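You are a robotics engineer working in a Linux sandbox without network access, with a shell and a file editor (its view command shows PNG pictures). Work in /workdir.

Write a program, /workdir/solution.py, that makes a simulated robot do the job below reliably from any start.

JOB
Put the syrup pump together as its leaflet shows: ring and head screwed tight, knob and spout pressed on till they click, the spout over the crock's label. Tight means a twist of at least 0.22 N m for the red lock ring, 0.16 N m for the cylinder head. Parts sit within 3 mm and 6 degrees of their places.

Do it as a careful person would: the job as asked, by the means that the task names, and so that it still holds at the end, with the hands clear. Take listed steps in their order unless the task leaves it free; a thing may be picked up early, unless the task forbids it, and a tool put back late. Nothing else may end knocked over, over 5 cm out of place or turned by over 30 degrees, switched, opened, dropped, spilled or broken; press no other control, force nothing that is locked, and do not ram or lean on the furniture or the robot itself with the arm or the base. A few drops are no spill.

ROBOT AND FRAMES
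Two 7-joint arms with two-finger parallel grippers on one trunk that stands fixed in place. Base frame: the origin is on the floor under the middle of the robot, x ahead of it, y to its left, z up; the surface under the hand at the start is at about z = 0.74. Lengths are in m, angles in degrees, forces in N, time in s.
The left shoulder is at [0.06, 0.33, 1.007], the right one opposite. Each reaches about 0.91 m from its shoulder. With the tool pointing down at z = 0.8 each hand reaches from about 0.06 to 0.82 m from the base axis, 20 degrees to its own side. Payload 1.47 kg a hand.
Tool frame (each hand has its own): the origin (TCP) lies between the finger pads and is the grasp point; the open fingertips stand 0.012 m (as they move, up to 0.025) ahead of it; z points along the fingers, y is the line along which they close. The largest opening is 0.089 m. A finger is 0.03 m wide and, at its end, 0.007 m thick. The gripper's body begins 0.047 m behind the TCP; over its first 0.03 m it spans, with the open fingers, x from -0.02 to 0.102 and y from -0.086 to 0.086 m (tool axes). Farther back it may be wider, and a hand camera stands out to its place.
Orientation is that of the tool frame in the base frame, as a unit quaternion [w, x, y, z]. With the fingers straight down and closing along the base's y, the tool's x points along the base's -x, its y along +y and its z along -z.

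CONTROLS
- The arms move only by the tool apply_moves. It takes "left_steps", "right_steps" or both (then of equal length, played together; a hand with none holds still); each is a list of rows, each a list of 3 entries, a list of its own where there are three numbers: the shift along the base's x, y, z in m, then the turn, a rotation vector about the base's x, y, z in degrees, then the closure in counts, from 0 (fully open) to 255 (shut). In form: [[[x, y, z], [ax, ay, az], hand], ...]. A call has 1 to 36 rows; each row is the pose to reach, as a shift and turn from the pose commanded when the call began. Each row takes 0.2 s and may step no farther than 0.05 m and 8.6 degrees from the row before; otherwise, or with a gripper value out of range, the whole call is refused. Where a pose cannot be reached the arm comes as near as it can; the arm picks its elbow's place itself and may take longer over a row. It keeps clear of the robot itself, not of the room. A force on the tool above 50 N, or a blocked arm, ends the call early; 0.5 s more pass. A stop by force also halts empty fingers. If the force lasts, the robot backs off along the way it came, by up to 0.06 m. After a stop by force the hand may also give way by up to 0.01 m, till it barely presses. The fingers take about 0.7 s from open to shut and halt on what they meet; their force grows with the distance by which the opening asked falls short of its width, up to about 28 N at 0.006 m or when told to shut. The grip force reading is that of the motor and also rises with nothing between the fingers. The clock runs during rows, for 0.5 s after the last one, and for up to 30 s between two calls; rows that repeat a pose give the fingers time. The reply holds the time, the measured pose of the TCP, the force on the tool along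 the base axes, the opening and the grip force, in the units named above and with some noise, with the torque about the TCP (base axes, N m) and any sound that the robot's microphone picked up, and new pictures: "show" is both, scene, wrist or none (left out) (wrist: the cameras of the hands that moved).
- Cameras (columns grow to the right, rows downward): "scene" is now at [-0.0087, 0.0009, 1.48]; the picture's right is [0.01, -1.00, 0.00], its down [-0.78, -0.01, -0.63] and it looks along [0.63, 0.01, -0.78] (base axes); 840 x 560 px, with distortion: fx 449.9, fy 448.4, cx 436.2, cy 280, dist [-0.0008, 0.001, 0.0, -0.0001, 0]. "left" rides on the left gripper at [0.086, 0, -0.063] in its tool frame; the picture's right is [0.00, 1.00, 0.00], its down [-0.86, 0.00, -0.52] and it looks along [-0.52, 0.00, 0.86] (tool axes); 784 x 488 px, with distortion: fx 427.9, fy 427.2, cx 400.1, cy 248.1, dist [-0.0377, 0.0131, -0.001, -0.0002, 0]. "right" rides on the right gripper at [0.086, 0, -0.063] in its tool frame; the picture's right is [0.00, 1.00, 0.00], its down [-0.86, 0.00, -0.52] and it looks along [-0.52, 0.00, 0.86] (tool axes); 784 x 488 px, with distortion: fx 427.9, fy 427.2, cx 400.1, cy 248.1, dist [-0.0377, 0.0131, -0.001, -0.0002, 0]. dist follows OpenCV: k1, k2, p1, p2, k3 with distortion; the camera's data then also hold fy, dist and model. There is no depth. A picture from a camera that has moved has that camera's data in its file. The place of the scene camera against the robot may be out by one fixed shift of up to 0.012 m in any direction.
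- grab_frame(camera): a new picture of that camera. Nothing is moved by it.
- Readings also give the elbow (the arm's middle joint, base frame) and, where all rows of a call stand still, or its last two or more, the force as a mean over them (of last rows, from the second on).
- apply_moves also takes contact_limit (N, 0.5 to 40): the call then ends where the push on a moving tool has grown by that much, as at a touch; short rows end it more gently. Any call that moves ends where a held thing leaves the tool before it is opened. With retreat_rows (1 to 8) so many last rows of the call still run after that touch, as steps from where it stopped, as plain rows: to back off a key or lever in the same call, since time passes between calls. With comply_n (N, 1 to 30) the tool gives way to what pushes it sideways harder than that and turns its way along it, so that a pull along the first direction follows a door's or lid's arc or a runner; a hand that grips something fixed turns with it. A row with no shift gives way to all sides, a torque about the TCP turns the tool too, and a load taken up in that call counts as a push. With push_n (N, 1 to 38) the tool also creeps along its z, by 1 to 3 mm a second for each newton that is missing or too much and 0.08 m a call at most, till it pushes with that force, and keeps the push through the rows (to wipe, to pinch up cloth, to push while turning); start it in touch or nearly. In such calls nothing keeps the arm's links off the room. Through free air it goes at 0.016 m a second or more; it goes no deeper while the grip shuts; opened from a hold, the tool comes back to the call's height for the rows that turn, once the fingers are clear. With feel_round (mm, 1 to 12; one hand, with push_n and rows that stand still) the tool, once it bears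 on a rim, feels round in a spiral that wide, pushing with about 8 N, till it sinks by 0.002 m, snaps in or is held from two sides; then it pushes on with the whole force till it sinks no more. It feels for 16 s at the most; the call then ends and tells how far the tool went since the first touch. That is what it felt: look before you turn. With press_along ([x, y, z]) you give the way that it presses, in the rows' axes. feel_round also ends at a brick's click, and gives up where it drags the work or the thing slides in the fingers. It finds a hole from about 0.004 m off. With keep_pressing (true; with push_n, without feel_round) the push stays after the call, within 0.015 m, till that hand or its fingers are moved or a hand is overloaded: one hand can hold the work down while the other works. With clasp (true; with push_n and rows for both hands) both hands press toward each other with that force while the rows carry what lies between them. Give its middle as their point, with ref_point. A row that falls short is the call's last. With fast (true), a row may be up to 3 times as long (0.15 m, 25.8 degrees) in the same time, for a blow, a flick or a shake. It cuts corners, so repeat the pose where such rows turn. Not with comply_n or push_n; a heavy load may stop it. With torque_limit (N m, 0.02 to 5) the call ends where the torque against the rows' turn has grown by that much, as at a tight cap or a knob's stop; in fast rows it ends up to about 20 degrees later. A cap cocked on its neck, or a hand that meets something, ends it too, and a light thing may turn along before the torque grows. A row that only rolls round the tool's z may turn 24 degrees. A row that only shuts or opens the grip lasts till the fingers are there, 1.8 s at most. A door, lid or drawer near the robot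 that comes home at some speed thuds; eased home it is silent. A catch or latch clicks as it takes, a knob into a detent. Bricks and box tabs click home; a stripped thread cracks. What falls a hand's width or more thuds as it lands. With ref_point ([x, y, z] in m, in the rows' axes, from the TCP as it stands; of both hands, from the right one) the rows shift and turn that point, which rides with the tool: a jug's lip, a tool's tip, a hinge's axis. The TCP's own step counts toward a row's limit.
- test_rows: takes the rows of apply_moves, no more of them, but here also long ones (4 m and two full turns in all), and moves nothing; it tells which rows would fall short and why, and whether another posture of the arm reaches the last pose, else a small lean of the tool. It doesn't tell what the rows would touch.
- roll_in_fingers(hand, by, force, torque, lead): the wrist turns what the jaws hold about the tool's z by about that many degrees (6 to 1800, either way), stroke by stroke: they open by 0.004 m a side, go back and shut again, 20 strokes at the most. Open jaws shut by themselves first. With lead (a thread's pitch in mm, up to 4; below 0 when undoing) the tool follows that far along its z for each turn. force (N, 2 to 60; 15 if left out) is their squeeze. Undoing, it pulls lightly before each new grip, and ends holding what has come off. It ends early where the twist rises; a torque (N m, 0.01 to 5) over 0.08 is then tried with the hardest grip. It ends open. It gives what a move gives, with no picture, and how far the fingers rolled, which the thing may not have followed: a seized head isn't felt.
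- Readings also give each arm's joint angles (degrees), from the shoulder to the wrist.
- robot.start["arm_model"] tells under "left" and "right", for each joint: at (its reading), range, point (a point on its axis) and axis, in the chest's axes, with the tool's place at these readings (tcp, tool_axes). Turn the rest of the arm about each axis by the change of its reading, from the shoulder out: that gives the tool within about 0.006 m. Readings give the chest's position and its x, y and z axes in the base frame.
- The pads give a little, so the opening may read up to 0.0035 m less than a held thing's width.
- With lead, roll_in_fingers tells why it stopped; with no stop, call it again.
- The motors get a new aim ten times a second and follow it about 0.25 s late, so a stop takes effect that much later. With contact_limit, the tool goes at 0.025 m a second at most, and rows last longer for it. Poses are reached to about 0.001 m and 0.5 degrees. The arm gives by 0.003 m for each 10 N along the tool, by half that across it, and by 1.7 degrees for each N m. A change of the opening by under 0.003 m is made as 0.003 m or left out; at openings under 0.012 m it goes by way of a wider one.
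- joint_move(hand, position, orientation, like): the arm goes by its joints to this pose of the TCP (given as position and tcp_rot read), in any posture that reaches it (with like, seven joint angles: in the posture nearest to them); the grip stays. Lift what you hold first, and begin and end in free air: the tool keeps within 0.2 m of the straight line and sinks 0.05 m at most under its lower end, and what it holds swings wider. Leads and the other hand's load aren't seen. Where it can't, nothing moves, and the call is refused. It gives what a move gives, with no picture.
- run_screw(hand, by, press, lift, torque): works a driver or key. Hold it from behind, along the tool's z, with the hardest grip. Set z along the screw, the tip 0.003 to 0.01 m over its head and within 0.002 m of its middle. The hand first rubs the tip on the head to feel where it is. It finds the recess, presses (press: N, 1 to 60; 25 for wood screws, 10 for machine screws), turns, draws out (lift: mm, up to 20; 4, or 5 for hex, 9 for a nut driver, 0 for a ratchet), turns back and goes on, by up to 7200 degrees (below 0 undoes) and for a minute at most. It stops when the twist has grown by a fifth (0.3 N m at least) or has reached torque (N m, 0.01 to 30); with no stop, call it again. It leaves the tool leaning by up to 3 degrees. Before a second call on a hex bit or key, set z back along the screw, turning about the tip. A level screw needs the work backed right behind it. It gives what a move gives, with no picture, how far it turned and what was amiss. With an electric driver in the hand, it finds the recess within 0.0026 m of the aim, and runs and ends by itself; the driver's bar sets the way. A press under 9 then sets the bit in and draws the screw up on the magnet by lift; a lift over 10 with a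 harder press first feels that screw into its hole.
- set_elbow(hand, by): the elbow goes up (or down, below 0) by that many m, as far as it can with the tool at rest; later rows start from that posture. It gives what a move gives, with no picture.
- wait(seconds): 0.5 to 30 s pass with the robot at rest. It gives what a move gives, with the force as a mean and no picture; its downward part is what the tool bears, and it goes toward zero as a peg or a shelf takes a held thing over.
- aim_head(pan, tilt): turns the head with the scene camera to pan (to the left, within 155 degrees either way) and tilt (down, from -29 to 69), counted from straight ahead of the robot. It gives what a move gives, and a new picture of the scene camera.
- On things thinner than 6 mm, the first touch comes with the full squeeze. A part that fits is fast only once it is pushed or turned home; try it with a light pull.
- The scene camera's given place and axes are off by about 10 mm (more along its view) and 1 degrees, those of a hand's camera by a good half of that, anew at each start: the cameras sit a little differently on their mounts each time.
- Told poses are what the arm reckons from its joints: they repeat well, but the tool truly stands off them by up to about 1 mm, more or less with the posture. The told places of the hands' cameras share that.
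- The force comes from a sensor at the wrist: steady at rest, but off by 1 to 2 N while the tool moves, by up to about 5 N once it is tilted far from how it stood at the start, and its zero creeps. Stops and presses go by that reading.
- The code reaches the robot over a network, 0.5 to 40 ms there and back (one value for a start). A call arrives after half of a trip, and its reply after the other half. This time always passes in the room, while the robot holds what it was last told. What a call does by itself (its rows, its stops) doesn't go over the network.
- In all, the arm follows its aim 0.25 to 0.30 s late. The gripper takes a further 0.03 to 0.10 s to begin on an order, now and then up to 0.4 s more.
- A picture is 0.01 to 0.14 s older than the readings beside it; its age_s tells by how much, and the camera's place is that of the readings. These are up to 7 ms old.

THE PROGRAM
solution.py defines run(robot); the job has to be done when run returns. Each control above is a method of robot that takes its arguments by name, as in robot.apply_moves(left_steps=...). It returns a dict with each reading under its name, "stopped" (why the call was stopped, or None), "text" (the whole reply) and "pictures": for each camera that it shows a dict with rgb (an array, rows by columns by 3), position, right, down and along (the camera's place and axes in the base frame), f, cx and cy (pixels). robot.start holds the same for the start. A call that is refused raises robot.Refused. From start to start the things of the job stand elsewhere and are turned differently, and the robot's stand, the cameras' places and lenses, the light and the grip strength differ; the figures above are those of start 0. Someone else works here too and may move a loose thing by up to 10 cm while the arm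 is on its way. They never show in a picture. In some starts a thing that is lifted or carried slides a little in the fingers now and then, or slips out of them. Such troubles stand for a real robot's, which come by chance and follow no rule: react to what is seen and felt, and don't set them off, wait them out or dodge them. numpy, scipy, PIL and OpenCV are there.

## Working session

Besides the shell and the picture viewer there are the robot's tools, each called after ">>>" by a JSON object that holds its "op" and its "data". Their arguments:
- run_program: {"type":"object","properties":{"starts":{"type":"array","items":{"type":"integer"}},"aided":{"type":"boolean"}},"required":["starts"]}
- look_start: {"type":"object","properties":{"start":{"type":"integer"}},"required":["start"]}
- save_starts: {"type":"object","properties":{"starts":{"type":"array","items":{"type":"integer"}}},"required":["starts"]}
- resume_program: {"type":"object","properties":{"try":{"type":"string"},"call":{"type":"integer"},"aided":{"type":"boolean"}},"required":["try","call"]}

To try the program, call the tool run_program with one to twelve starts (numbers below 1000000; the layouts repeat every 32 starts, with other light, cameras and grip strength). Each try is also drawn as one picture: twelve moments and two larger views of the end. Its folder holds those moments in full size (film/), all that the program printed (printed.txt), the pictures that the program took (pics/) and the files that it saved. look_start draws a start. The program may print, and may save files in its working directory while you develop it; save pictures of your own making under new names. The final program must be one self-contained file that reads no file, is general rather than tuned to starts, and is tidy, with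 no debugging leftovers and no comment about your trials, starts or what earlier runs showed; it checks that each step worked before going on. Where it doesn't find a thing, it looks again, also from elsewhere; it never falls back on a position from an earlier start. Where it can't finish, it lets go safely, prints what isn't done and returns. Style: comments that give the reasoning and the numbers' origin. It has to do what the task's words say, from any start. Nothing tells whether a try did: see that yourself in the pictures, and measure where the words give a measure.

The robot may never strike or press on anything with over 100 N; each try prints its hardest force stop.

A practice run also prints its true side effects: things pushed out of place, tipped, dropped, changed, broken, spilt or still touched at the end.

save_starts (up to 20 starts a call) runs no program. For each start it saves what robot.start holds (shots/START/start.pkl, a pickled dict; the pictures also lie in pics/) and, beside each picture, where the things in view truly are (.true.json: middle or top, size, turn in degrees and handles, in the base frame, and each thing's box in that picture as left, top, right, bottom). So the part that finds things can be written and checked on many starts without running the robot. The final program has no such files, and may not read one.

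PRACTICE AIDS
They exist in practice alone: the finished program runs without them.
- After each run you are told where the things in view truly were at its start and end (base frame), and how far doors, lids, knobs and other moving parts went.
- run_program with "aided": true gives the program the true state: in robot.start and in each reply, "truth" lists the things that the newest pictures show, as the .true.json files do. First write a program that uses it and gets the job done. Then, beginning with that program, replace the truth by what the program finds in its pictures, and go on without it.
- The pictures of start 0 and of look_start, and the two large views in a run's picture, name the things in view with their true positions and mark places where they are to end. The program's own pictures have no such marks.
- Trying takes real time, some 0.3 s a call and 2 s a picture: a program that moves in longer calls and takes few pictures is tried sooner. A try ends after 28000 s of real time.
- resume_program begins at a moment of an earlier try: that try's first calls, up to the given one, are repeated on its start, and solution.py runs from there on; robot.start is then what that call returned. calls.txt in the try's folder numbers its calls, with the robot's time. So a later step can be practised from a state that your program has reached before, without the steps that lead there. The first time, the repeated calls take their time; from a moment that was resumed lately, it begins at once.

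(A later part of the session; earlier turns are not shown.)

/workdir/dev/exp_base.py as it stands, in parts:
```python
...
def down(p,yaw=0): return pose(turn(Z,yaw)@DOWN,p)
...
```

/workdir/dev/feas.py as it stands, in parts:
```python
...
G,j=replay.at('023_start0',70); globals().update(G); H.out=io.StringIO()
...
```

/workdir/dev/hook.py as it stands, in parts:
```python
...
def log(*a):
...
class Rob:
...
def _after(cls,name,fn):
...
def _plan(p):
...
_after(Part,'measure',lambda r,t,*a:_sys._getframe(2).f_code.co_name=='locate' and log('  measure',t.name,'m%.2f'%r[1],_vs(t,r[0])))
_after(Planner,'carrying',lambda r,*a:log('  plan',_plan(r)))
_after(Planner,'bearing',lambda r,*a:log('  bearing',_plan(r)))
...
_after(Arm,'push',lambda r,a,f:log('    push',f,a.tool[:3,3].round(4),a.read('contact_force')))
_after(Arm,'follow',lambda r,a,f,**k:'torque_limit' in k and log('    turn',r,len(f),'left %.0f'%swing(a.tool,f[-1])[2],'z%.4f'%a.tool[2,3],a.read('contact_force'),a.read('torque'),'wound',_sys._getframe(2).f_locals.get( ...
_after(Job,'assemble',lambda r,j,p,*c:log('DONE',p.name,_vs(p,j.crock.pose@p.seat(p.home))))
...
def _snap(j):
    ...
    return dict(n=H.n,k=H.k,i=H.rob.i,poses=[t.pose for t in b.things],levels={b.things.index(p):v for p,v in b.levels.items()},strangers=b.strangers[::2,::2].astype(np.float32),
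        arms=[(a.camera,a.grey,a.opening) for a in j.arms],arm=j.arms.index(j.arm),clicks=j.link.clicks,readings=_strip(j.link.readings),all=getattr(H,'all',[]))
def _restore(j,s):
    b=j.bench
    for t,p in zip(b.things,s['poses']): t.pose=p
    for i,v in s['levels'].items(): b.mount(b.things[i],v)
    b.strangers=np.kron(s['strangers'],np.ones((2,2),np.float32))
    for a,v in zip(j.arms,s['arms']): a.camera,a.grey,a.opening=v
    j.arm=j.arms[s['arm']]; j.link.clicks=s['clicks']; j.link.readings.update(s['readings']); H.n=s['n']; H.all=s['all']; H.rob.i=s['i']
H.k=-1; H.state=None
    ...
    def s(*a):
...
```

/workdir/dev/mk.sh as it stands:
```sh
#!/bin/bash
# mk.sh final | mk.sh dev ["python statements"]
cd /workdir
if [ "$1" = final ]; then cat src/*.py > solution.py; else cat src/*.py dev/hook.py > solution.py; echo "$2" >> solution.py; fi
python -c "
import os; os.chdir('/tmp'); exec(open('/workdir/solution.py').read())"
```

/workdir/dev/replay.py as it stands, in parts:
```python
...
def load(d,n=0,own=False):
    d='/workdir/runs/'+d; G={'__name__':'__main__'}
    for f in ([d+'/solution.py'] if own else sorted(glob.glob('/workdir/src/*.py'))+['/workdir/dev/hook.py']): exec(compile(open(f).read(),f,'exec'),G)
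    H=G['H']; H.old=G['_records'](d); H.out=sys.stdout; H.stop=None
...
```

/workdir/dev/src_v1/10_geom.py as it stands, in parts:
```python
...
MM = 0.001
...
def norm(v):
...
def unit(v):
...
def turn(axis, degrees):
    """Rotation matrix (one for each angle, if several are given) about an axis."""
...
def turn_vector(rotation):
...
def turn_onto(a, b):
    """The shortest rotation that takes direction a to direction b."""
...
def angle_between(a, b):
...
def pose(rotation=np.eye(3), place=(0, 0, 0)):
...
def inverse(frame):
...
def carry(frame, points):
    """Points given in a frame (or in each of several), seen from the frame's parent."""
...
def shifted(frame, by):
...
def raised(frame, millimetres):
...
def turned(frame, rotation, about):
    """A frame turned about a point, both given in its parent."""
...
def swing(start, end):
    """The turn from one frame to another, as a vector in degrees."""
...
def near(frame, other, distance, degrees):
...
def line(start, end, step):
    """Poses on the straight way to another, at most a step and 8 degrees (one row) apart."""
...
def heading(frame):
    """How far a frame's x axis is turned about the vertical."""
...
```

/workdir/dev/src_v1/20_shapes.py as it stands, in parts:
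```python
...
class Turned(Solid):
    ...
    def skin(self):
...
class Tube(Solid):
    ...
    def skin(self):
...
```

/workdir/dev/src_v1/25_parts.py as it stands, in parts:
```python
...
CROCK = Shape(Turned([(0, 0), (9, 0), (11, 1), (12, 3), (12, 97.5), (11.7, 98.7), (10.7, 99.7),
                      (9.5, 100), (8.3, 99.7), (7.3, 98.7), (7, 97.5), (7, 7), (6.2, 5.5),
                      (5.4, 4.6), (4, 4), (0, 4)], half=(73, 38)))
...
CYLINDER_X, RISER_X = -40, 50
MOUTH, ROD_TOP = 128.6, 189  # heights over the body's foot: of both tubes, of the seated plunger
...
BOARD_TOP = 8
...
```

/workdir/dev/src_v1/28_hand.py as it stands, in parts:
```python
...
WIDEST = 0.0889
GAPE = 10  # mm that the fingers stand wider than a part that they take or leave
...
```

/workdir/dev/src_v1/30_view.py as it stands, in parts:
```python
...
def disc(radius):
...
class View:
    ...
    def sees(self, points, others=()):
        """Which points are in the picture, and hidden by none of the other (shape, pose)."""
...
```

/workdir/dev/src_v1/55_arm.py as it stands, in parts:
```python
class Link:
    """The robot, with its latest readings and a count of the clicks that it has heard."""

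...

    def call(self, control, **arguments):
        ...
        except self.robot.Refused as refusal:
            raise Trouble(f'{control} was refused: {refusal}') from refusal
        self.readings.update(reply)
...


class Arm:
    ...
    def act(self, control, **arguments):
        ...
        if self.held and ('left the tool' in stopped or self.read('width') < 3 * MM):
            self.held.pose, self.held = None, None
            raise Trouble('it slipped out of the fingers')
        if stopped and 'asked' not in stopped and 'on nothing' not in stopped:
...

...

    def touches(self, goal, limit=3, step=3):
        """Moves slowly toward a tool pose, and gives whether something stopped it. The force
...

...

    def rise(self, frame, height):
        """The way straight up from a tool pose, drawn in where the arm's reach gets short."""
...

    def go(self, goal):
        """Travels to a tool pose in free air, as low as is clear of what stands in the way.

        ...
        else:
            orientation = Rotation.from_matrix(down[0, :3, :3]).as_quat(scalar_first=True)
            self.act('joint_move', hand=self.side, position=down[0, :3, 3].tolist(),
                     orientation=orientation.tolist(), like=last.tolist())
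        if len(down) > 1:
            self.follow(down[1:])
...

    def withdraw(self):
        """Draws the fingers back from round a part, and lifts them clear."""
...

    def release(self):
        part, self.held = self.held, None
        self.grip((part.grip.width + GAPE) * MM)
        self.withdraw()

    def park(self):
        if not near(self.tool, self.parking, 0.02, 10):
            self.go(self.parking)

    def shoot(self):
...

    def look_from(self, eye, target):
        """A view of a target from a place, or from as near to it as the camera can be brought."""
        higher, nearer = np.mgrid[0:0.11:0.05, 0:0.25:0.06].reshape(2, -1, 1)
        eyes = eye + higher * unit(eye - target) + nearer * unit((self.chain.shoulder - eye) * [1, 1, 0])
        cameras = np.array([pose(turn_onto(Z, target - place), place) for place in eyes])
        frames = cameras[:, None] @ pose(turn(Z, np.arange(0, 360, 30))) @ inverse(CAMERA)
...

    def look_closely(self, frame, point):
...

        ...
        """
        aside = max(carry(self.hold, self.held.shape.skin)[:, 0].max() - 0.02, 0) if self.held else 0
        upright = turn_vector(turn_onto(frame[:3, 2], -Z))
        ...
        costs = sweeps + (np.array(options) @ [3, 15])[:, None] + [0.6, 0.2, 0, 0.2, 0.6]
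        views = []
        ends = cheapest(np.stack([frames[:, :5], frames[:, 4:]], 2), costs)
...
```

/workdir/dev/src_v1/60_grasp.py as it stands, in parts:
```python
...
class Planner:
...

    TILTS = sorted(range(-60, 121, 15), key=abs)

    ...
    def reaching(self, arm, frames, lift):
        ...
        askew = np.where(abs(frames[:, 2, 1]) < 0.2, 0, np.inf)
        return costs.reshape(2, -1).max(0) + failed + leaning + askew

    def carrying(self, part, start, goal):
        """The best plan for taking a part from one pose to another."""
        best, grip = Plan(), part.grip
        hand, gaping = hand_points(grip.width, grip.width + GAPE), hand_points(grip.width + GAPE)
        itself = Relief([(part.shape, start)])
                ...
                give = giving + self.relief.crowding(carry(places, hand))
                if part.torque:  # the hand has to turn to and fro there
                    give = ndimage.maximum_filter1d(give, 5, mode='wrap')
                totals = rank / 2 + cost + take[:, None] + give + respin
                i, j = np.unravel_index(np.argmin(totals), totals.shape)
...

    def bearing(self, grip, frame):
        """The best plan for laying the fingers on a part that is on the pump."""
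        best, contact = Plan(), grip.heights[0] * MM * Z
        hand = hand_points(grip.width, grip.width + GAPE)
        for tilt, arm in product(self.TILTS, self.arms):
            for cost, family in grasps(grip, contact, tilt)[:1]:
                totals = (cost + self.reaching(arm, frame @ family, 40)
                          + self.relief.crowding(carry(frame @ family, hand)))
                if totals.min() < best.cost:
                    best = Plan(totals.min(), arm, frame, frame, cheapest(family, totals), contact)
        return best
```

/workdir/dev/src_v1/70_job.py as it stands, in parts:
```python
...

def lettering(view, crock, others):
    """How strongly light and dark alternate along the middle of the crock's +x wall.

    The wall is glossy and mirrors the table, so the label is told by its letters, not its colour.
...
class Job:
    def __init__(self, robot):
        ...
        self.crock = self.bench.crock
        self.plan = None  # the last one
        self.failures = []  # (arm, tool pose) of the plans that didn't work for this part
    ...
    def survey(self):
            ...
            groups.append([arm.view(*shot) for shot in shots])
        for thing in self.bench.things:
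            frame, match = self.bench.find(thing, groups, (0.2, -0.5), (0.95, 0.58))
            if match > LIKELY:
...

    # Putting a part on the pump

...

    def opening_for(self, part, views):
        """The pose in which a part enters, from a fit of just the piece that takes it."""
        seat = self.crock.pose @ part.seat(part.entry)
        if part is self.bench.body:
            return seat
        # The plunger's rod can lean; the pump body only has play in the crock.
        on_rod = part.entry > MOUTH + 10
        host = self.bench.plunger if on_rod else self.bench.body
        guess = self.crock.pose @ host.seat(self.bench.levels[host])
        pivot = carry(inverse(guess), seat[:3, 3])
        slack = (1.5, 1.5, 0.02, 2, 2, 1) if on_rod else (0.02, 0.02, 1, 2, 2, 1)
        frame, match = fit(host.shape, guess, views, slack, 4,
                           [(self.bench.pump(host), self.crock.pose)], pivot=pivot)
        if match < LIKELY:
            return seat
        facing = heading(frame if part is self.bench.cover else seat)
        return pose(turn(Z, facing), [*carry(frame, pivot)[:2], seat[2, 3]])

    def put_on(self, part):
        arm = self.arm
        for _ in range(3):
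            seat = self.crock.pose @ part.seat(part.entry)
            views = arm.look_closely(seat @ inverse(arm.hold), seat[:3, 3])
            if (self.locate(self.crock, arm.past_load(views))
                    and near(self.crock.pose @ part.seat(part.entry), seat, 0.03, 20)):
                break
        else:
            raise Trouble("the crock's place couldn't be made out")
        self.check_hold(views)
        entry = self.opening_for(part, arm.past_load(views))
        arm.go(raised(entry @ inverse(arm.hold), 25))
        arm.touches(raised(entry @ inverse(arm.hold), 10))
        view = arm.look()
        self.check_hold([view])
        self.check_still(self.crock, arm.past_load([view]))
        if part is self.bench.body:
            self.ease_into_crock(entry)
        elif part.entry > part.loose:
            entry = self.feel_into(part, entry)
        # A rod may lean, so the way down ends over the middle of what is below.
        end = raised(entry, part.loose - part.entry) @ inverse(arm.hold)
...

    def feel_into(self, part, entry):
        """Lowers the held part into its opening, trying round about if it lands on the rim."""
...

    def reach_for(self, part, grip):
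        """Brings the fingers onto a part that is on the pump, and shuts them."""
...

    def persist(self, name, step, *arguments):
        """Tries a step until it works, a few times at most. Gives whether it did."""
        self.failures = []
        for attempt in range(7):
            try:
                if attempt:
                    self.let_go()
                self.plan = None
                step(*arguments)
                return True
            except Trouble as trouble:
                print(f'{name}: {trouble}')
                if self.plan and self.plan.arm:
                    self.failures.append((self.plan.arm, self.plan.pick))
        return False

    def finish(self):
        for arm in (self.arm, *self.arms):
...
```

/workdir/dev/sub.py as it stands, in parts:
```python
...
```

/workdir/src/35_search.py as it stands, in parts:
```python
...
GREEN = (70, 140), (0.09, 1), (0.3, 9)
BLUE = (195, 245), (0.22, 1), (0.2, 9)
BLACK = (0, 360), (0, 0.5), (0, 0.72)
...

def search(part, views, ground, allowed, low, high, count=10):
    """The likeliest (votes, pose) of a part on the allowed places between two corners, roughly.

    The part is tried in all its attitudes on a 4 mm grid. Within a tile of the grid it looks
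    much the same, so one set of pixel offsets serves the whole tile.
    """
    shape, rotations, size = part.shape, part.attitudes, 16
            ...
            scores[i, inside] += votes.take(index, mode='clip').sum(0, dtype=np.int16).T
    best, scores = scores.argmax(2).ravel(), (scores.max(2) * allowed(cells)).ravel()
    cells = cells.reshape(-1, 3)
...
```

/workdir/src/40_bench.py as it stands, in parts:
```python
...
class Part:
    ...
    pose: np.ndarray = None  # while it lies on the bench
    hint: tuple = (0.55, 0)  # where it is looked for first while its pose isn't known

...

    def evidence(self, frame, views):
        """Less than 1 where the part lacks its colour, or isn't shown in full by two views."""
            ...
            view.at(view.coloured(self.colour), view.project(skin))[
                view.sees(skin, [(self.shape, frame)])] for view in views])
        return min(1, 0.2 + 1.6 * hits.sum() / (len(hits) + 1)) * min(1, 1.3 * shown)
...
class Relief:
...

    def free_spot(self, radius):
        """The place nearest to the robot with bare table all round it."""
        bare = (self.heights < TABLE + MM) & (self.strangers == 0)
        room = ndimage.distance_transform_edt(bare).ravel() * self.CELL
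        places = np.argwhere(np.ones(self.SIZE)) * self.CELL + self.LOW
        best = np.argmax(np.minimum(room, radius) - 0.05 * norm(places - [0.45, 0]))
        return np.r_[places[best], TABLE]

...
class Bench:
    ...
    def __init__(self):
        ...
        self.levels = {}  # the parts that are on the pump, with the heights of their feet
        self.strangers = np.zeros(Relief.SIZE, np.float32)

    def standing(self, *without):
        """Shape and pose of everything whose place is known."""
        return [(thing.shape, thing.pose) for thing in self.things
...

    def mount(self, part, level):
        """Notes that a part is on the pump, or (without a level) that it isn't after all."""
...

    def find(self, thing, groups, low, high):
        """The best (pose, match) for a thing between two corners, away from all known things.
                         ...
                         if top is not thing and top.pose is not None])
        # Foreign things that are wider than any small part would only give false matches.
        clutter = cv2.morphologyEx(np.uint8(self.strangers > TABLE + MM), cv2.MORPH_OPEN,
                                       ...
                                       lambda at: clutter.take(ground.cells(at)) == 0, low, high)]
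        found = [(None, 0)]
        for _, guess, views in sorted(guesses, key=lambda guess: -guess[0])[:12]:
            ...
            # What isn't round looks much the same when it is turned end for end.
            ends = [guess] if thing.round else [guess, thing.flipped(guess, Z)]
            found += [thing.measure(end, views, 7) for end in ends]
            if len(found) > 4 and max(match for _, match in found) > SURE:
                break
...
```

View /workdir/dev/a.png

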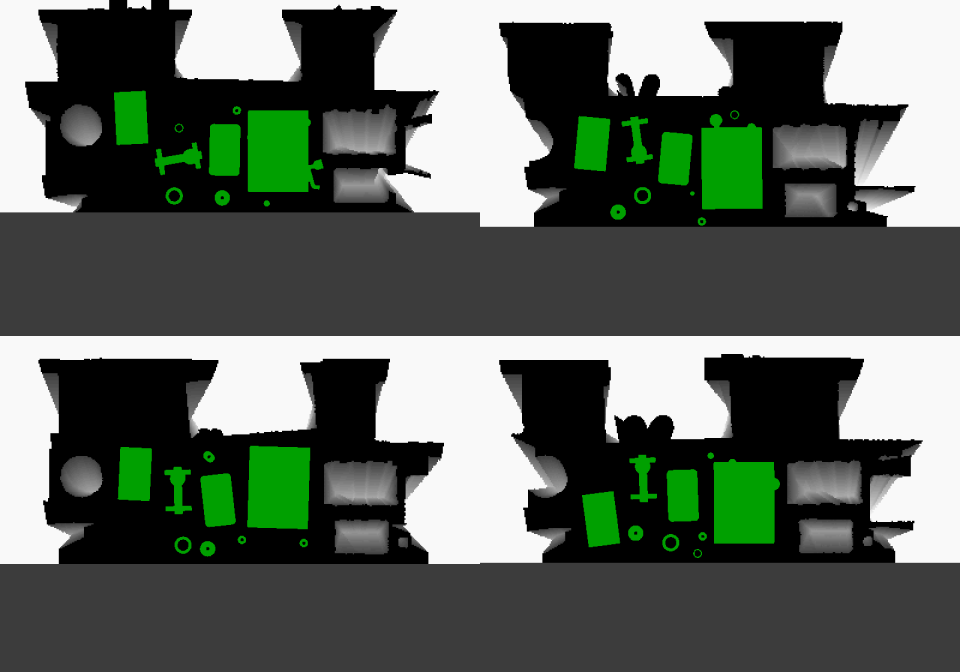

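```bash
cd /workdir && cat > /tmp/e2.py <<'EOF'
import sys; sys.path.insert(0,'/workdir/dev')
from sub import *
sub('35_search','def search(part, views, ground, allowed, low, high, count=10):\n    """The likeliest (votes, pose) of a part on the allowed places between two corners, roughly.\n',
 'def search(part, views, ground, odds, low, high, count=10):\n    """The likeliest (votes, pose) of a part between two corners of the table, roughly.\n')
sub('35_search','''one set of pixel offsets serves the whole tile.
''','''one set of pixel offsets serves the whole tile. For any places, ground gives
    their heights and odds how much their votes count.
''')
sub('35_search','allowed(cells)','odds(cells)')
sub('35_search','BLUE = (195, 245), (0.22, 1), (0.2, 9)','BLUE = (195, 245), (0.22, 1), (0.08, 9)')
between('40_bench','        # Foreign things that are wider','        found = [(None, 0)]','''        # Foreign things that are wider than any small part are rich in chance matches.
        clutter = cv2.morphologyEx(np.uint8(self.strangers > TABLE + MM), cv2.MORPH_OPEN,
                                   disc(32 * MM / Relief.CELL))

        def odds(places):
            return 1 - 0.3 * clutter.take(ground.cells(places))

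        guesses = [(*guess, views) for views in (masked(group, known, 3) for group in groups)
                   for guess in search(thing, views, ground.under, odds, low, high)]
''')
sub('40_bench','''            ends = [guess] if thing.round else [guess, thing.flipped(guess, Z)]
            found += [thing.measure(end, views, 7) for end in ends]
''','''            for end in [guess] if thing.round else [guess, thing.flipped(guess, Z)]:
                frame, match = thing.measure(end, views, 7)
                found.append((frame, match * odds(middle)))
''')
sub('40_bench','''        self.strangers = np.zeros(Relief.SIZE, np.float32)

''','''        self.strangers = np.zeros(Relief.SIZE, np.float32)
        self.label = -X  # the way that the crock's label faces

''')
between('40_bench','    def mount(self','    def find(self','''    def placed(self, part, level=None):
        """A part's pose on the pump, at a level or where it is now."""
        return self.crock.pose @ part.seat(self.levels[part] if level is None else level)

    def mount(self, part, level):
        """Notes that a part is on the pump, or (without a level) that it isn't after all."""
        if level is None:
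            del self.levels[part]
        else:
            part.pose, part.hint, self.levels[part] = None, self.crock.pose[:2, 3], level
        self.crock.shape, self.crock.colour = self.pump(), ANY if self.levels else BROWN

    def put(self, thing, frame):
        """Notes where a thing lies. Heights are seen less well than places, so a thing that is
        seen near the table or the board's top is taken to lie on it.
        """
        if thing is self.crock:  # its ends differ only by the label, which stays on its side
            frame = frame if frame[:3, 0] @ self.label > 0 else frame @ pose(turn(Z, 180))
            self.label = frame[:3, 0]
        gaps = carry(frame, thing.shape.skin)[:, 2].min() - TABLE - np.array([0, BOARD_TOP * MM])
        gap = min(gaps, key=abs)
        thing.pose = shifted(frame, -gap * Z) if gap < 4 * MM else frame
        thing.hint = thing.middle[:2]

''')
sub('40_bench',"    hint: tuple = (0.55, 0)  # where it is looked for first while its pose isn't known","    hint: tuple = (0.55, 0)  # where it is looked for first if it gets lost")
sub('40_bench','''    def free_spot(self, radius):
        """The place nearest to the robot with bare table all round it."""
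        bare = (self.heights < TABLE + MM) & (self.strangers == 0)
        room = ndimage.distance_transform_edt(bare).ravel() * self.CELL
        places = np.argwhere(np.ones(self.SIZE)) * self.CELL + self.LOW
        best = np.argmax(np.minimum(room, radius) - 0.05 * norm(places - [0.45, 0]))
''','''    def room(self, points):
        """How far bare table reaches all round these points."""
        bare = (self.heights < TABLE + MM) & (self.strangers == 0)
        return ndimage.distance_transform_edt(bare).take(self.cells(points)) * self.CELL

    def free_spot(self, radius):
        """The place nearest to the robot with bare table all round it."""
        places = np.argwhere(np.ones(self.SIZE)) * self.CELL + self.LOW
        best = np.argmax(np.minimum(self.room(places), radius) - 0.05 * norm(places - [0.45, 0]))
''')

# ---- arm
sub('55_arm','''            self.held.pose, self.held = None, None
''','''            self.held.pose, self.held.hint, self.held = None, self.tool[:2, 3], None
''')
sub('55_arm','''    def touches(self''','''    def seize(self, width):
        """Shuts the fingers on something that is so many mm wide."""
        self.grip(0)
        if abs(self.read('width') / MM - width) > 3.5:
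            raise Trouble("the fingers didn't close on it as they should")

    def touches(self''')
between('55_arm','    def rise(self','    def go(self','''    def circle(self, axis, degrees, step=8, sink=0, **options):
        """Turns the hand about an upright axis while it sinks by some mm. Gives whether a limit
        ended that.
        """
        shares = np.linspace(0, 1, int(abs(degrees) / step) + 2)[1:]
        way = turned(self.tool, turn(Z, degrees * shares), axis)
        return self.follow(raised(way, -sink * shares), **options)

    def twist(self, axis):
        """The torque on the hand about an upright axis."""
        lever = self.tool[:3, 3] - axis
        return (self.read('torque') + np.cross(lever, self.read('contact_force')))[2]

    def drawn_in(self, frames, slack):
        """Tool poses, brought so much nearer to the shoulder that the arm keeps some slack."""
        for _ in range(3):
            inward = unit((self.chain.shoulder - carry(frames, -0.25 * Z)) * [1, 1, 0])
            short = np.maximum(slack - self.chain.slack(frames), 0)
            frames = shifted(frames, short[..., None] * inward)
        return frames

    def rise(self, frame, height):
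        """The way straight up from a tool pose, drawn in where the arm's reach gets short."""
        lift = max(height - frame[2, 3], 0) / MM
        way = raised(frame, np.linspace(0, lift, int(np.ceil(lift / 20)) + 1))
        return self.drawn_in(way, min(self.chain.slack(frame), 0.02))

    def swing_over(self, frame, joints):
        """Goes to a tool pose by the joints. The robot refuses a way that bulges much; such a
        way is made in two halves.
        """
        orientation = Rotation.from_matrix(frame[:3, :3]).as_quat(scalar_first=True)
        try:
            self.act('joint_move', hand=self.side, position=frame[:3, 3].tolist(),
                     orientation=orientation.tolist(), like=joints.tolist())
        except Refusal:
            half = (self.read('joint angles') + joints) / 2
            if abs(joints - half).max() < 15:
                return self.move(frame)
            self.swing_over(self.chain.forward(half[None])[0][0], half)
            self.swing_over(frame, joints)

''')
sub('55_arm','''            orientation = Rotation.from_matrix(down[0, :3, :3]).as_quat(scalar_first=True)
            self.act('joint_move', hand=self.side, position=down[0, :3, 3].tolist(),
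                     orientation=orientation.tolist(), like=last.tolist())
''','''            self.swing_over(down[0], last)
''')
sub('55_arm','''class Link:
''','''class Refusal(Trouble):
    """The robot refused a call, and nothing has moved."""


class Link:
''')
sub('55_arm',"raise Trouble(f'{control} was refused","raise Refusal(f'{control} was refused")
between('55_arm','    def withdraw(self','    def park(self','''    def release(self):
        """Opens the fingers a little if they are shut on a part, and draws them clear of it."""
        self.held = None
        if not self.opening:
            self.grip(self.read('width') + GAPE * MM)
        self.move(self.tool @ pose(place=-35 * MM * Z), 10)
        self.follow(self.rise(self.tool, self.tool[2, 3] + 30 * MM))

''')
sub('55_arm','''        eyes = eye + higher * unit(eye - target) + nearer * unit((self.chain.shoulder - eye) * [1, 1, 0])
''','''        inward = unit((self.chain.shoulder - eye) * [1, 1, 0])
        eyes = eye + higher * unit(eye - target) + nearer * inward
''')
sub('55_arm','''        higher, nearer = np.mgrid''','''        self.clear_view()
        higher, nearer = np.mgrid''')
sub('55_arm','''    def look_from(self''','''    def clear_view(self):
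        """Gets empty fingers out of the camera's way."""
        if not self.held and self.opening < WIDEST:
            self.grip(WIDEST)

    def look_from(self''')
between('55_arm','        aside = max(carry(self.hold','        views = []','''        self.clear_view()
        load = carry(self.hold, self.held.shape.skin)[:, 0].max() if self.held else 0
        upright = turn_vector(turn_onto(frame[:3, 2], -Z))
        rolls = pose(turn(Z, np.arange(-80, 81, 20)))
        options = list(product((0, 0.4, 0.8), (0.08, 0.11, 0.15, 0.2)))
        wanted = np.array([turned(frame, turn(upright, share), point) @ rolls
                           @ pose(place=[min(0.02 - load, 0), 0, -back])
                           for share, back in options])
        frames = self.drawn_in(wanted, 0.02)
        strain = self.strain(frames) + (norm((frames - wanted)[..., :3, 3]) / 0.03) ** 2
        sweeps = sliding_window_view(strain, 5, axis=1).max(-1)
        costs = sweeps + (np.array(options) @ [3, 15])[:, None] + [0.6, 0.2, 0, 0.2, 0.6]
''')

# ---- planner
sub('60_grasp',"TILTS = sorted(range(-60, 121, 15), key=abs)","TILTS = sorted([*range(-60, 121, 15), -22, -7, 7, 22], key=abs)")
sub('60_grasp','''        return costs.reshape(2, -1).max(0) + failed + leaning + askew
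''','''        turning = norm(swing(arm.tool, frames)) / 400
        return costs.reshape(2, -1).max(0) + failed + leaning + askew + turning
''')
sub('60_grasp','''    def carrying(self, part, start, goal):
        """The best plan for taking a part from one pose to another."""
        best, grip = Plan(), part.grip
''','''    def carrying(self, part, start, goal, ceiling=np.inf):
        """The best plan for taking a part from one pose to another, if any is under a ceiling."""
        best, grip = Plan(ceiling), part.grip
''')
sub('60_grasp','''                if part.torque:  # the hand has to turn to and fro there
                    give = ndimage.maximum_filter1d(give, 5, mode='wrap')
''','')
between('60_grasp','    def bearing(self',None,'''    def bearing(self, grip, frame):
        """The best plan for laying the fingers on a thing that stays where it is, with room to
        turn the hand by 30 degrees either way if the grip allows any spin.
        """
        best, contact = Plan(), np.array([grip.x, 0, grip.heights[0]]) * MM
        hand = hand_points(grip.width, grip.width + GAPE)
        for tilt, arm in product(self.TILTS, self.arms):
            for cost, family in grasps(grip, contact, tilt)[:2]:
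                totals = (cost + self.reaching(arm, frame @ family, 40)
                          + self.relief.crowding(carry(frame @ family, hand)))
                if grip.spins == Grip.spins:
                    totals = ndimage.maximum_filter1d(totals, 5, mode='wrap')
                if totals.min() < best.cost:
                    best = Plan(totals.min(), arm, frame, frame, cheapest(family, totals), contact)
        return best


''')

# ---- job
between('70_job','        for thing in self.bench.things:\n            frame, match = self.bench.find(thing, groups','    # Putting a part on the pump','''        self.bench.find_all(groups)
        for thing in self.bench.things:
            if thing.pose is None:
                self.search_for(thing)
        self.bench.strangers = strange_heights(sum(groups, []), self.bench.standing())

    def search_for(self, thing):
        """Looks for a thing anew, all over the bench if need be. Gives whether it was found."""
        spots = [np.array([x, y, TABLE]) for x in (0.35, 0.58, 0.81) for y in (-0.3, 0.03, 0.36)]
        hint = np.r_[thing.hint, TABLE]
        best = None, 0
        for spot in [hint] + sorted(spots, key=lambda spot: norm(spot - hint)):
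            arm = self.spotter(spot)
            eyes = spot + 0.36 * Z + 0.1 * turn(Z, [60, 180, 300]) @ X
            views = arm.past_load([arm.look_from(eye, spot) for eye in eyes])
            found = self.bench.find(thing, [views], spot - 0.2, spot + 0.2)
            best = max(best, found, key=lambda one: one[1])
            if best[1] > (SURE + LIKELY) / 2:
                break
        if best[1] > LIKELY:
            self.bench.put(thing, best[0])
        return best[1] > LIKELY

    def recover(self, thing):
        if not self.search_for(thing):
            raise Trouble(f'the {thing.name} is nowhere to be seen')

    def locate(self, thing, views):
        """Measures a thing in close views. Gives whether they showed it about where it was
        thought to be. If they didn't show it at all, it is looked for anew.
        """
        before, middle = thing.pose, thing.middle
        frame, match = thing.measure(before, views, 6)
        if match < SURE:  # someone may have moved it, by up to 0.1 m
            found = self.bench.find(thing, [views], middle - 0.13, middle + 0.13)
            frame, match = found if found[1] > max(1.1 * match, LIKELY) else (frame, match)
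        if match < FAINT:
            self.recover(thing)
            return False
        self.bench.put(thing, frame)
        return norm(thing.middle - middle) < 0.025

    @staticmethod
    def still_there(thing, views):
        """A last look, as someone may have moved the thing while the hand came."""
        return fit(thing.shape, thing.pose, views, (0.5, 0.5, 0.5, 1, 1, 1), 2)[1] > FAINT

    def find_label(self):
        """Looks whether the label is on the crock's near end; else it is on the far one."""
        bench, crock = self.bench, self.crock
        if crock.pose is None:
            self.recover(crock)
        for aside in (0, 0.1, -0.1):
            wall, eye = carry(crock.pose, [[0.085, 0, 0.05], [0.24, aside, 0.26]])
            view = self.spotter(wall).look_from(eye, wall)
            if self.locate(crock, [view]):
                score = lettering(view, crock.pose, bench.standing())
                if score is not None:
                    # The letters give about 0.2, the bare wall about 0.01.
                    bench.label = bench.label if score > 0.06 else -bench.label
                    return bench.put(crock, crock.pose)
        raise Trouble("the crock's near end is hidden")

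    # Taking a part and putting it down

    def way_onto(self, part, crock, ceiling=np.inf):
        """The best plan for bringing a part onto the pump, with the crock at some pose."""
        things = self.bench.standing(part, self.crock) + [(self.crock.shape, crock)]
        planner = Planner(self.arms, Relief(things, self.bench.strangers), self.failures)
        return planner.carrying(part, part.pose, crock @ part.seat(part.loose), ceiling)

    def make_room(self, part):
        """Slides the crock aside if that makes an awkward part much easier to take and put on."""
        now, ceiling = self.crock.pose, self.way_onto(part, self.crock.pose).cost - 5
        if ceiling < 5:
            return
        options = [(20 * np.hypot(x, y) + abs(yaw) / 30, pose(turn(Z, yaw), [x, y, 0]))
                   for x, y, yaw in product((0.05, 0, -0.04, -0.08, -0.13),
                                            (-0.05, 0, 0.03, 0.07, 0.12), (-30, 0, 30))]
        foot = CROCK.skin[CROCK.skin[:, 2] < 3.5 * MM][::3]
        relief, best = self.bench.relief(self.crock), None
        for bother, change in sorted(options, key=lambda option: option[0]):
            place = shifted(now, change[:3, 3]) @ pose(change[:3, :3])
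            room = relief.room(carry(np.array([now, *line(now, place, 0.01)]), foot)).min(1)
            if room.min() >= min(room[0], 6 * MM) and room[-1] > 8 * MM:
                plan = self.way_onto(part, place, ceiling - bother)
                if plan.arm:
                    best, ceiling = place, plan.cost + bother
        if best is None:
            return
        handle = (self.bench.body, RISER) if self.bench.levels else (self.crock, WALL)
        arm = self.reach_for(*handle)
        if near(self.crock.pose, now, 6 * MM, 4):
            arm.seize(handle[1].width)
            hold = inverse(arm.tool) @ self.crock.pose
            arm.move(best @ inverse(hold), 4, contact_limit=12)
            self.bench.put(self.crock, arm.tool @ hold)
        arm.release()

    def make_plan(self, part):
        """Plans a part's way onto the pump, or, if no one grasp will do, to a better pose on the
        table. Gives whether it is the first.
        """
        self.plan = self.way_onto(part, self.crock.pose)
        if self.plan.arm:
            return True
        planner = Planner(self.arms, self.bench.relief(part), self.failures)
        spot = planner.relief.free_spot(part.shape.reach + 0.04)
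        for rest, yaw in product(part.rests, range(0, 360, 45)):
            stop = pose(turn(Z, yaw) @ turn(X, rest)) @ pose(place=-part.shape.middle)
            stop = part.tidied(shifted(stop, spot - carry(stop, part.shape.skin)[:, 2].min() * Z))
            if planner.carrying(part, stop, self.bench.placed(part, part.loose), 25).arm:
                self.plan = planner.carrying(part, part.pose, stop)
                if self.plan.arm:
                    return False
        part.pose = None
        raise Trouble('no hand can get at it')

    def approach(self, part):
        """Brings the open fingers over a part. Gives whether the plan leads onto the pump."""
        for attempt in range(5):
            if not attempt or not self.way_onto(part, self.crock.pose).arm:
                self.make_room(part)
            self.make_plan(part)
            first, arm = self.plan, self.use(self.plan.arm)
            if not self.locate(part, arm.look_closely(first.pick, first.start[:3, 3])):
                continue
            direct = self.make_plan(part)
            # What was measured holds only for the posture from which it was seen.
            pick = self.plan.pick
            if self.plan.arm is arm and angle_between(pick[:3, 2], first.pick[:3, 2]) < 35:
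                arm.grip((part.grip.width + GAPE) * MM)
                top = carry(part.pose, part.shape.skin)[:, 2].max()
                arm.go(shifted(pick, (top + 0.02 - carry(pick, arm.bulk)[:, 2].min()) * Z))
                if self.still_there(part, [arm.look()]):
                    return direct
        raise Trouble("its place couldn't be made out")

    def take(self, part):
        """Picks a part up. Gives whether it is held so that it can go onto the pump."""
        if part.pose is None:
            self.recover(part)
        direct = self.approach(part)
        arm, plan = self.arm, self.plan
        if arm.touches(plan.pick, step=4) and not near(arm.tool, plan.pick, 2.5 * MM, 3):
            raise Trouble('the fingers came down on something')
        seen = inverse(arm.tool) @ plan.start
        arm.seize(part.grip.width)
        # The pads centre the part and square it up; only errors along their faces stay.
        rotation = turn(swing(inverse(plan.grasp), seen) * Y, 1) @ plan.grasp[:3, :3].T
        arm.hold = pose(rotation, carry(seen, plan.contact) * [1, 0, 1]) @ pose(place=-plan.contact)
        arm.held, part.pose = part, plan.start
        arm.move(raised(arm.tool, 35), 5)
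        return direct

    def set_down(self, frame):
        """Puts the held part on the bench."""
        arm, part = self.arm, self.arm.held
        tool = frame @ inverse(arm.hold)
        arm.go(raised(tool, 35))
        arm.touches(raised(tool, -3))
        self.bench.put(part, part.tidied(frame))
        arm.release()

    def let_go(self):
        """After a trouble: puts a held part back where it was, and frees the fingers."""
        if self.arm.held:
            self.set_down(self.arm.held.pose)
        elif self.arm.tool[2, 3] < TALLEST:
            self.arm.release()

''')
between('70_job','    def opening_for(self','    def feel_into(self','''    def opening_for(self, part, views):
        """The pose in which a part enters, from a fit of just the piece that takes it."""
        bench, seat = self.bench, self.bench.placed(part, part.entry)
        if part is bench.body:
            return seat
        # The plunger's rod can lean; the pump body only has play in the crock.
        on_rod = part.entry > MOUTH + 10
        host = bench.plunger if on_rod else bench.body
        pivot = carry(inverse(bench.placed(host)), seat[:3, 3])
        slack = (1.5, 1.5, 0.02, 2, 2, 1) if on_rod else (0.02, 0.02, 1, 2, 2, 1)
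        frame, match = fit(host.shape, bench.placed(host), views, slack, 4,
                           [(bench.pump(host), self.crock.pose)], pivot=pivot)
        if match < FAINT:
            return seat
        facing = heading(frame if part is bench.cover else seat)
        return pose(turn(Z, facing), [*carry(frame, pivot)[:2], seat[2, 3]])

    def aim(self, part):
        """Brings the held part over its opening, and gives the pose in which it enters there."""
        arm = self.arm
        for _ in range(5):
            seat = self.bench.placed(part, part.entry)
            views = arm.look_closely(seat @ inverse(arm.hold), seat[:3, 3])
            self.check_hold(views)
            if self.locate(self.crock, arm.past_load(views)):
                entry = self.opening_for(part, arm.past_load(views))
                arm.go(raised(entry @ inverse(arm.hold), 25))
                arm.touches(raised(entry @ inverse(arm.hold), 10))
                views = [arm.look()]
                self.check_hold(views)
                if self.still_there(self.crock, arm.past_load(views)):
                    return entry
        raise Trouble("the crock's place couldn't be made out")

    def put_on(self, part):
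        """Lowers the held part into its place on the pump and lets go of it."""
        arm, entry = self.arm, self.aim(part)
        if part is self.bench.body:
            self.ease_into_crock(entry)
        elif part.entry > part.loose:
            entry = self.feel_into(part, entry)
        end = raised(entry, part.loose - part.entry) @ inverse(arm.hold)
        if part.entry == part.loose:
            arm.settle(raised(end, 3), arm.hold[:3, 3])
        if part.drops:
            arm.touches(end)
        else:
            arm.touches(raised(end, -15 if part.push else -6), 15 if part.push else 5)
        short = (arm.tool - end)[2, 3] / MM
        if short > 4 and not part.push:
            raise Trouble(f'it stuck {short:.0f} mm short of its seat')
        proud = short if part.push and short > 3 else 0
        self.bench.mount(part, part.home if part.drops else part.loose + proud)
        arm.release()

''')
between('70_job','    def reach_for(self','    def persist(self','''    def reach_for(self, thing, grip):
        """Brings the open fingers round a part that is on the pump, or round the crock's wall."""
        bench = self.bench
        for _ in range(4):
            frame = bench.placed(thing)
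            self.plan = Planner(self.arms, bench.round_about(thing), self.failures).bearing(grip, frame)
            if not self.plan.arm:
                raise Trouble('no hand can get at it')
            arm = self.use(self.plan.arm)
            seen = self.inspect(thing)
            if near(seen, frame, 0.025, 20) and self.arm is arm:
                tool = seen @ self.plan.grasp
                arm.grip((grip.width + GAPE) * MM if grip.width else 0)
                arm.go(raised(tool, 45))
                if self.still_there(self.crock, [arm.look()]):
                    arm.touches(tool)
                    if not near(arm.tool, tool, 8 * MM, 4):
                        raise Trouble('the fingers came down on something')
                    return arm
        raise Trouble("the crock's place couldn't be made out")

    def press(self, part, clicks):
        """Presses a push fit home, no harder than it takes."""
        arm = self.reach_for(part, part.push)
        free = arm.read('contact_force')
        arm.seize(part.push.width)
        for force in (20, 26, 32, 38, 38):
            arm.push(force)
            if self.link.clicks > clicks:
                break
        arm.ease(free)
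        arm.release()
        if part.clicks and self.link.clicks == clicks:
            raise Trouble("it didn't click")

    def stroke(self, part, axis):
        """The angles about a thread's axis between which the hand is clear and at ease."""
        arm, relief, angles = self.arm, self.bench.round_about(part), np.arange(-150, 151, 10)
        frames, now = turned(arm.tool, turn(Z, angles), axis), len(angles) // 2
        costs = arm.effort(frames, relief) + relief.crowding(carry(raised(frames, -3), arm.bulk))
        joints = arm.chain.solve(frames)[0][:, :6]
        free = (costs < costs[now] + 3) & np.all(abs(joints - joints[now]) < 45, 1)
        runs = ndimage.label(free | (abs(angles) <= 20))[0]
        nearest = sorted(angles[runs == runs[now]], key=abs)[:16]
        return max(nearest), min(nearest)

    def screw(self, part):
        """Runs a ring down its thread in strokes, clockwise, and tightens it.

        By its own weight the crock holds just 0.2 N m, so toward the thread's end the hand presses
        it onto the table. There the strokes are slow as well, since a stop takes effect late.
        """
        arm = self.reach_for(part, part.grip)
        axis = (arm.tool @ inverse(self.plan.grasp))[:3, 3]
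        first, last = self.stroke(part, axis)
        start = raised(turned(arm.tool, turn(Z, first), axis), -self.bench.levels[part])
        snug, wound = False, 0
        while wound < 5 * 360:
            level = self.bench.levels[part]
            left = 360 * (level - part.home) / PITCH
            back = np.linspace(swing(start, arm.tool)[2], 0, 20 if wound else first // 8 + 2)
            arm.follow(turned(raised(start, level), turn(Z, back), axis))
            free, slack = arm.read('contact_force'), arm.twist(axis)
            arm.seize(part.grip.width)
            tight = snug and self.tighten(part, axis, slack)
            if snug:
                snug = False
            elif left > 120:
                by = min(first - last, left - 90)
                snug = arm.circle(axis, -by, sink=PITCH * by / 360, torque_limit=0.16)
            else:
                arm.push(10 + np.clip(free[2], -5, 5))
                snug = arm.circle(axis, max(last - first, -59), 3, torque_limit=0.16)
                snug = snug or arm.twist(axis) - slack > 0.12
            arm.ease(free)
            if tight:
                return arm.release()
            by = max(swing(arm.tool, start)[2], 5)
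            wound += by
            self.bench.mount(part, max(level - PITCH * by / 360, part.home + 0.1))
            arm.grip((part.grip.width + GAPE) * MM)
        raise Trouble("it doesn't get tight")

    def tighten(self, part, axis, slack):
        """Twists a snug ring in small steps, reading the twist at rest, until that is well over
        what the job asks. Gives whether it got there.
        """
        arm = self.arm
        arm.push(12)
        for step in range(20):
            arm.circle(axis, -1.5)
            twist = arm.twist(axis) - slack
            if twist > part.torque + 0.14:
                return True
            if step > 5 and twist < 0.08:
                break
        return False

    # Checking

    def inspect(self, thing):
        """Makes sure that a part is on the pump, and gives its pose there. It is seen from where
        the hand works on it, or from above if it lies deep in a tube.
        """
        bench = self.bench
        for _ in range(3):
            frame = bench.placed(thing)
            if thing.drops:
                mouth = bench.placed(thing, MOUTH)[:3, 3]
                views = [self.arm.look_from(mouth + 0.17 * Z, mouth)]
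            else:
                views = self.arm.look_closely(frame @ self.plan.grasp, frame[:3, 3])
            if self.locate(self.crock, views):
                break
        guess, rest = bench.placed(thing), [(bench.pump(thing), self.crock.pose)]
        if thing is self.crock:
            return guess
        frame, match = fit(thing.sketch or thing.shape, guess, views, (2, 2, 2, 2, 2, 1), 4, rest)
        if match * thing.evidence(frame, views, rest) > 0.7 * FAINT:
            return shifted(guess, (frame - guess)[:3, 3] * [1, 1, 0])
        if self.search_for(thing) and not near(thing.pose, guess, 0.01, 180):
            bench.mount(thing, None)
            raise Trouble("it isn't on the pump")
        print(f"{thing.name}: it was felt to go on and lies nowhere else, but can't be made out")
        thing.pose = None
        return guess

    def assemble(self, part, clicks):
        """Does one step of the leaflet, from whatever state an earlier try has left."""
        levels = self.bench.levels
        for _ in range(3):
            if part not in levels:
                if self.take(part):
                    self.put_on(part)
                else:
                    self.set_down(self.plan.goal)
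        if part not in levels:
            raise Trouble("it couldn't be brought within reach")
        if part.torque and levels[part] != part.home:
            self.screw(part)
        elif levels[part] != part.home and self.link.clicks == clicks:
            self.press(part, clicks)
        self.bench.mount(part, part.home)
        self.inspect(part)

    def collect(self):
        """Gets ready for another try. Whatever went wrong may have moved the crock."""
        self.let_go()
        if self.plan.arm:
            self.failures.append((self.plan.arm, self.plan.pick))
        if self.crock.pose is not None:
            self.recover(self.crock)

''')
between('70_job','    def persist(self','    def finish(self','''    def persist(self, name, step, *arguments):
        """Tries a step until it works, a few times at most. Gives whether it did."""
        self.failures = []
        for attempt in range(7):
            try:
                if attempt:
                    self.collect()
                step(*arguments)
                return True
            except Trouble as trouble:
                print(f'{name}: {trouble}')
        return False

''')
sub('70_job',"self.plan = None  # the last one","self.plan = Plan()  # the last one")
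sub('70_job','''

def lettering''','''RISER = Grip(22, (120,), 104, RISER_X, (0, 180))  # where the pump is held to slide it
WALL = Grip(5, (88,), 70, 82.5, (90, 270))  # ... and the empty crock


def lettering''')
sub('70_job','@ X])RISER','@ X])\nRISER')
sub('40_bench','''        return self.crock.pose @ part.seat(self.levels[part] if level is None else level)
''','''        if part is self.crock:
            return part.pose
        return self.crock.pose @ part.seat(self.levels[part] if level is None else level)

    def round_about(self, part):
        """The relief that a hand has to keep clear of when it reaches for a part on the pump."""
        pump = [] if part is self.crock else [(self.pump(part), self.crock.pose)]
        return Relief(self.standing(self.crock) + pump, self.strangers)
''')
sub('40_bench','def evidence(self, frame, views):','def evidence(self, frame, views, others=()):')
sub('40_bench','view.sees(skin, [(self.shape, frame)])] for view in views])','view.sees(skin, [(self.shape, frame), *others])] for view in views])')
sub('70_job','''            self.plan = Planner(self.arms, bench.round_about(thing), self.failures).bearing(grip, frame)
''','''            planner = Planner(self.arms, bench.round_about(thing), self.failures)
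            self.plan = planner.bearing(grip, frame)
''')
# hook
sub('/workdir/dev/hook.py',"clicks=j.link.clicks,","clicks=j.link.clicks,label=b.label,")
sub('/workdir/dev/hook.py',"    for t,p in zip(b.things,s['poses']): t.pose=p\n","    for t,p in zip(b.things,s['poses']):\n        t.pose=p\n        if p is not None: t.hint=t.middle[:2]\n    b.label=s.get('label',b.crock.pose[:3,0])\n")
sub('/workdir/dev/hook.py',"_after(Planner,'carrying',lambda r,*a:log('  plan',_plan(r)))","_after(Planner,'carrying',lambda r,*a:(r.arm or r.cost==np.inf) and log('  plan',_plan(r)))\n_after(Arm,'twist',lambda r,a,x:_sys._getframe(2).f_code.co_name=='tighten' and log('    twist %.2f'%(r-_sys._getframe(2).f_locals['slack']),a.read('contact_force')))\n_after(Part,'evidence',lambda r,*a:len(a)>3 and log('    evidence %.2f'%r))")
sub('/workdir/dev/hook.py',"'wound',_sys._getframe(2).f_locals.get('wound')))","'wound %.0f'%_sys._getframe(3).f_locals.get('wound')))")
EOF
python /tmp/e2.py && dev/mk.sh dev && awk 'length>100{print FILENAME":"FNR}' src/*.py; export OMP_NUM_THREADS=1 OPENBLAS_NUM_THREADS=1; (python dev/feas.py 0 1 2 4 5 10 11 12 13 14 16 17 > dev/o1.txt & python dev/feas.py 18 20 22 23 24 25 26 27 28 29 30 8 > dev/o2.txt; wait); cat dev/o1.txt dev/o2.txt
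```

```text
0 [0.62 0.05] l1/15 l7/0 l4/0 r6/0 l2/7 l1/7 l1/7 l5/7 r20/60 r6/15 l2/7 ~l12/30
1 [ 0.54 -0.  ] r1/7 l4/0 r4/0 r2/0 r1/0 r1/15 r1/0 l4/0 r4/0 r3/0 l2/7 ~r14/75
2 [ 0.52 -0.03] l1/0 l4/0 r3/0 l2/0 l4/0 r1/0 r1/0 r4/0 r3/0 r3/0 l2/0 ~r14/60
4 [0.61 0.07] l2/15 l6/0 l3/0 r5/0 l7/22 l1/7 l1/7 l4/7 l13/7 ~r12/30 r3/22 ~r13/75
5 [0.57 0.01] l1/7 l6/0 r2/0 l3/7 r16/60 r1/7 r2/15 l4/0 r6/7 l3/0 l2/15 r8/7
10 [0.63 0.06] l1/15 l4/0 l4/7 r4/7 r11/30 l1/15 l1/15 l5/7 r6/22 r7/22 l2/15 r8/7
11 [0.56 0.07] l1/0 l6/0 l3/0 r2/0 l1/0 ~r9/75 r1/15 l4/0 l3/0 l4/7 r3/15 ~r23/45
12 [0.42 0.06] r1/7 l6/0 r2/0 l2/0 l2/0 l1/0 ~r2/30 r5/7 l3/0 ~r9/30 l1/7 ~r17/90
13 [0.73 0.15] l3/30 l8/7 l6/15 l8/22 l3/15 l2/22 l2/22 l7/22 l6/22 NO:collar[0.86 0.19] NO:knob[0.87 0.04] ~r14/90
14 [0.53 0.05] l1/0 l6/0 l3/0 l3/0 r2/7 r1/0 ~r2/22 r4/0 r3/0 r3/0 ~l4/45 r8/7
16 [ 0.52 -0.05] r1/7 l7/0 l3/0 r2/0 r1/0 r1/0 r1/0 r4/0 l3/0 r3/0 r2/0 ~r22/45
17 [0.5  0.11] l1/0 l6/0 l3/0 r2/0 r2/7 l1/0 r1/7 l4/0 l4/0 r4/7 l1/0 ~l14/60
18 [0.57 0.07] l1/0 l6/0 l3/0 r2/0 l2/0 ~r9/75 ~r4/30 l4/0 ~l12/7 ? l1/0 r11/7
20 [ 0.64 -0.04] l5/30 l8/15 r3/0 r3/7 r1/0 r2/15 ~l8/45 r4/0 r3/0 r4/0 r1/0 ~l12/45
22 [0.63 0.09] l1/15 l6/0 l3/0 r9/45 r5/22 l3/22 l1/7 l5/7 l4/7 l4/7 r3/22 ~r14/75
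23 [0.49 0.12] l1/0 l6/0 r2/0 l2/0 r2/0 r1/7 r1/7 l4/0 l4/7 r3/0 r1/0 NO:spout[ 0.7  -0.16]
24 [0.57 0.16] l1/0 l6/0 l3/0 l2/0 l2/7 l1/7 r2/22 l4/0 l3/0 l3/0 l2/0 ~l23/105
25 [0.62 0.06] l1/15 l6/0 l4/7 l10/22 r3/15 r2/15 r2/15 l5/7 l4/7 r13/45 l2/15 r6/7
26 [0.61 0.05] l2/15 l6/0 l3/0 r5/22 l7/7 l1/7 r1/15 l5/7 r7/15 r7/15 r2/15 ~r14/75
27 [ 0.69 -0.04] r2/22 l11/30 r6/22 r2/0 r4/15 ~r3/30 r2/22 r7/22 r7/22 r6/22 r3/22 r8/7
28 [0.68 0.  ] l2/15 l9/22 r4/0 l5/22 r2/7 r1/7 r1/7 l5/7 r7/30 r6/7 r9/45 NO:spout[ 0.59 -0.24]
29 [0.67 0.  ] r2/22 l5/7 l6/15 r2/0 r3/22 r2/22 r2/22 r6/22 r6/22 ~l9/45 ~r4/45 ~r13/75
30 [0.57 0.11] l1/0 l6/0 l2/0 l2/0 l1/0 ~l9/75 r1/15 l4/0 l4/0 l3/0 ~r7/45 NO:spout[0.42 0.09]
8 [0.66 0.15] l1/15 l6/0 l4/0 ? l2/7 ~r4/30 l3/22 l5/7 l4/7 l4/7 l2/7 r7/22Traceback (most recent call last):
  File "/tmp/e2.py", line 618, in <module>
    sub('70_job','@ X])RISER','@ X])\nRISER')
    ~~~^^^^^^^^^^^^^^^^^^^^^^^^^^^^^^^^^^^^^^
  File "/workdir/dev/sub.py", line 3, in sub
    s=open(f).read(); assert s.count(a)==1,(f,a,s.count(a)); open(f,'w').write(s.replace(a,b))
                             ^^^^^^^^^^^^^
AssertionError: ('/workdir/src/70_job.py', '@ X])RISER', 0)
```

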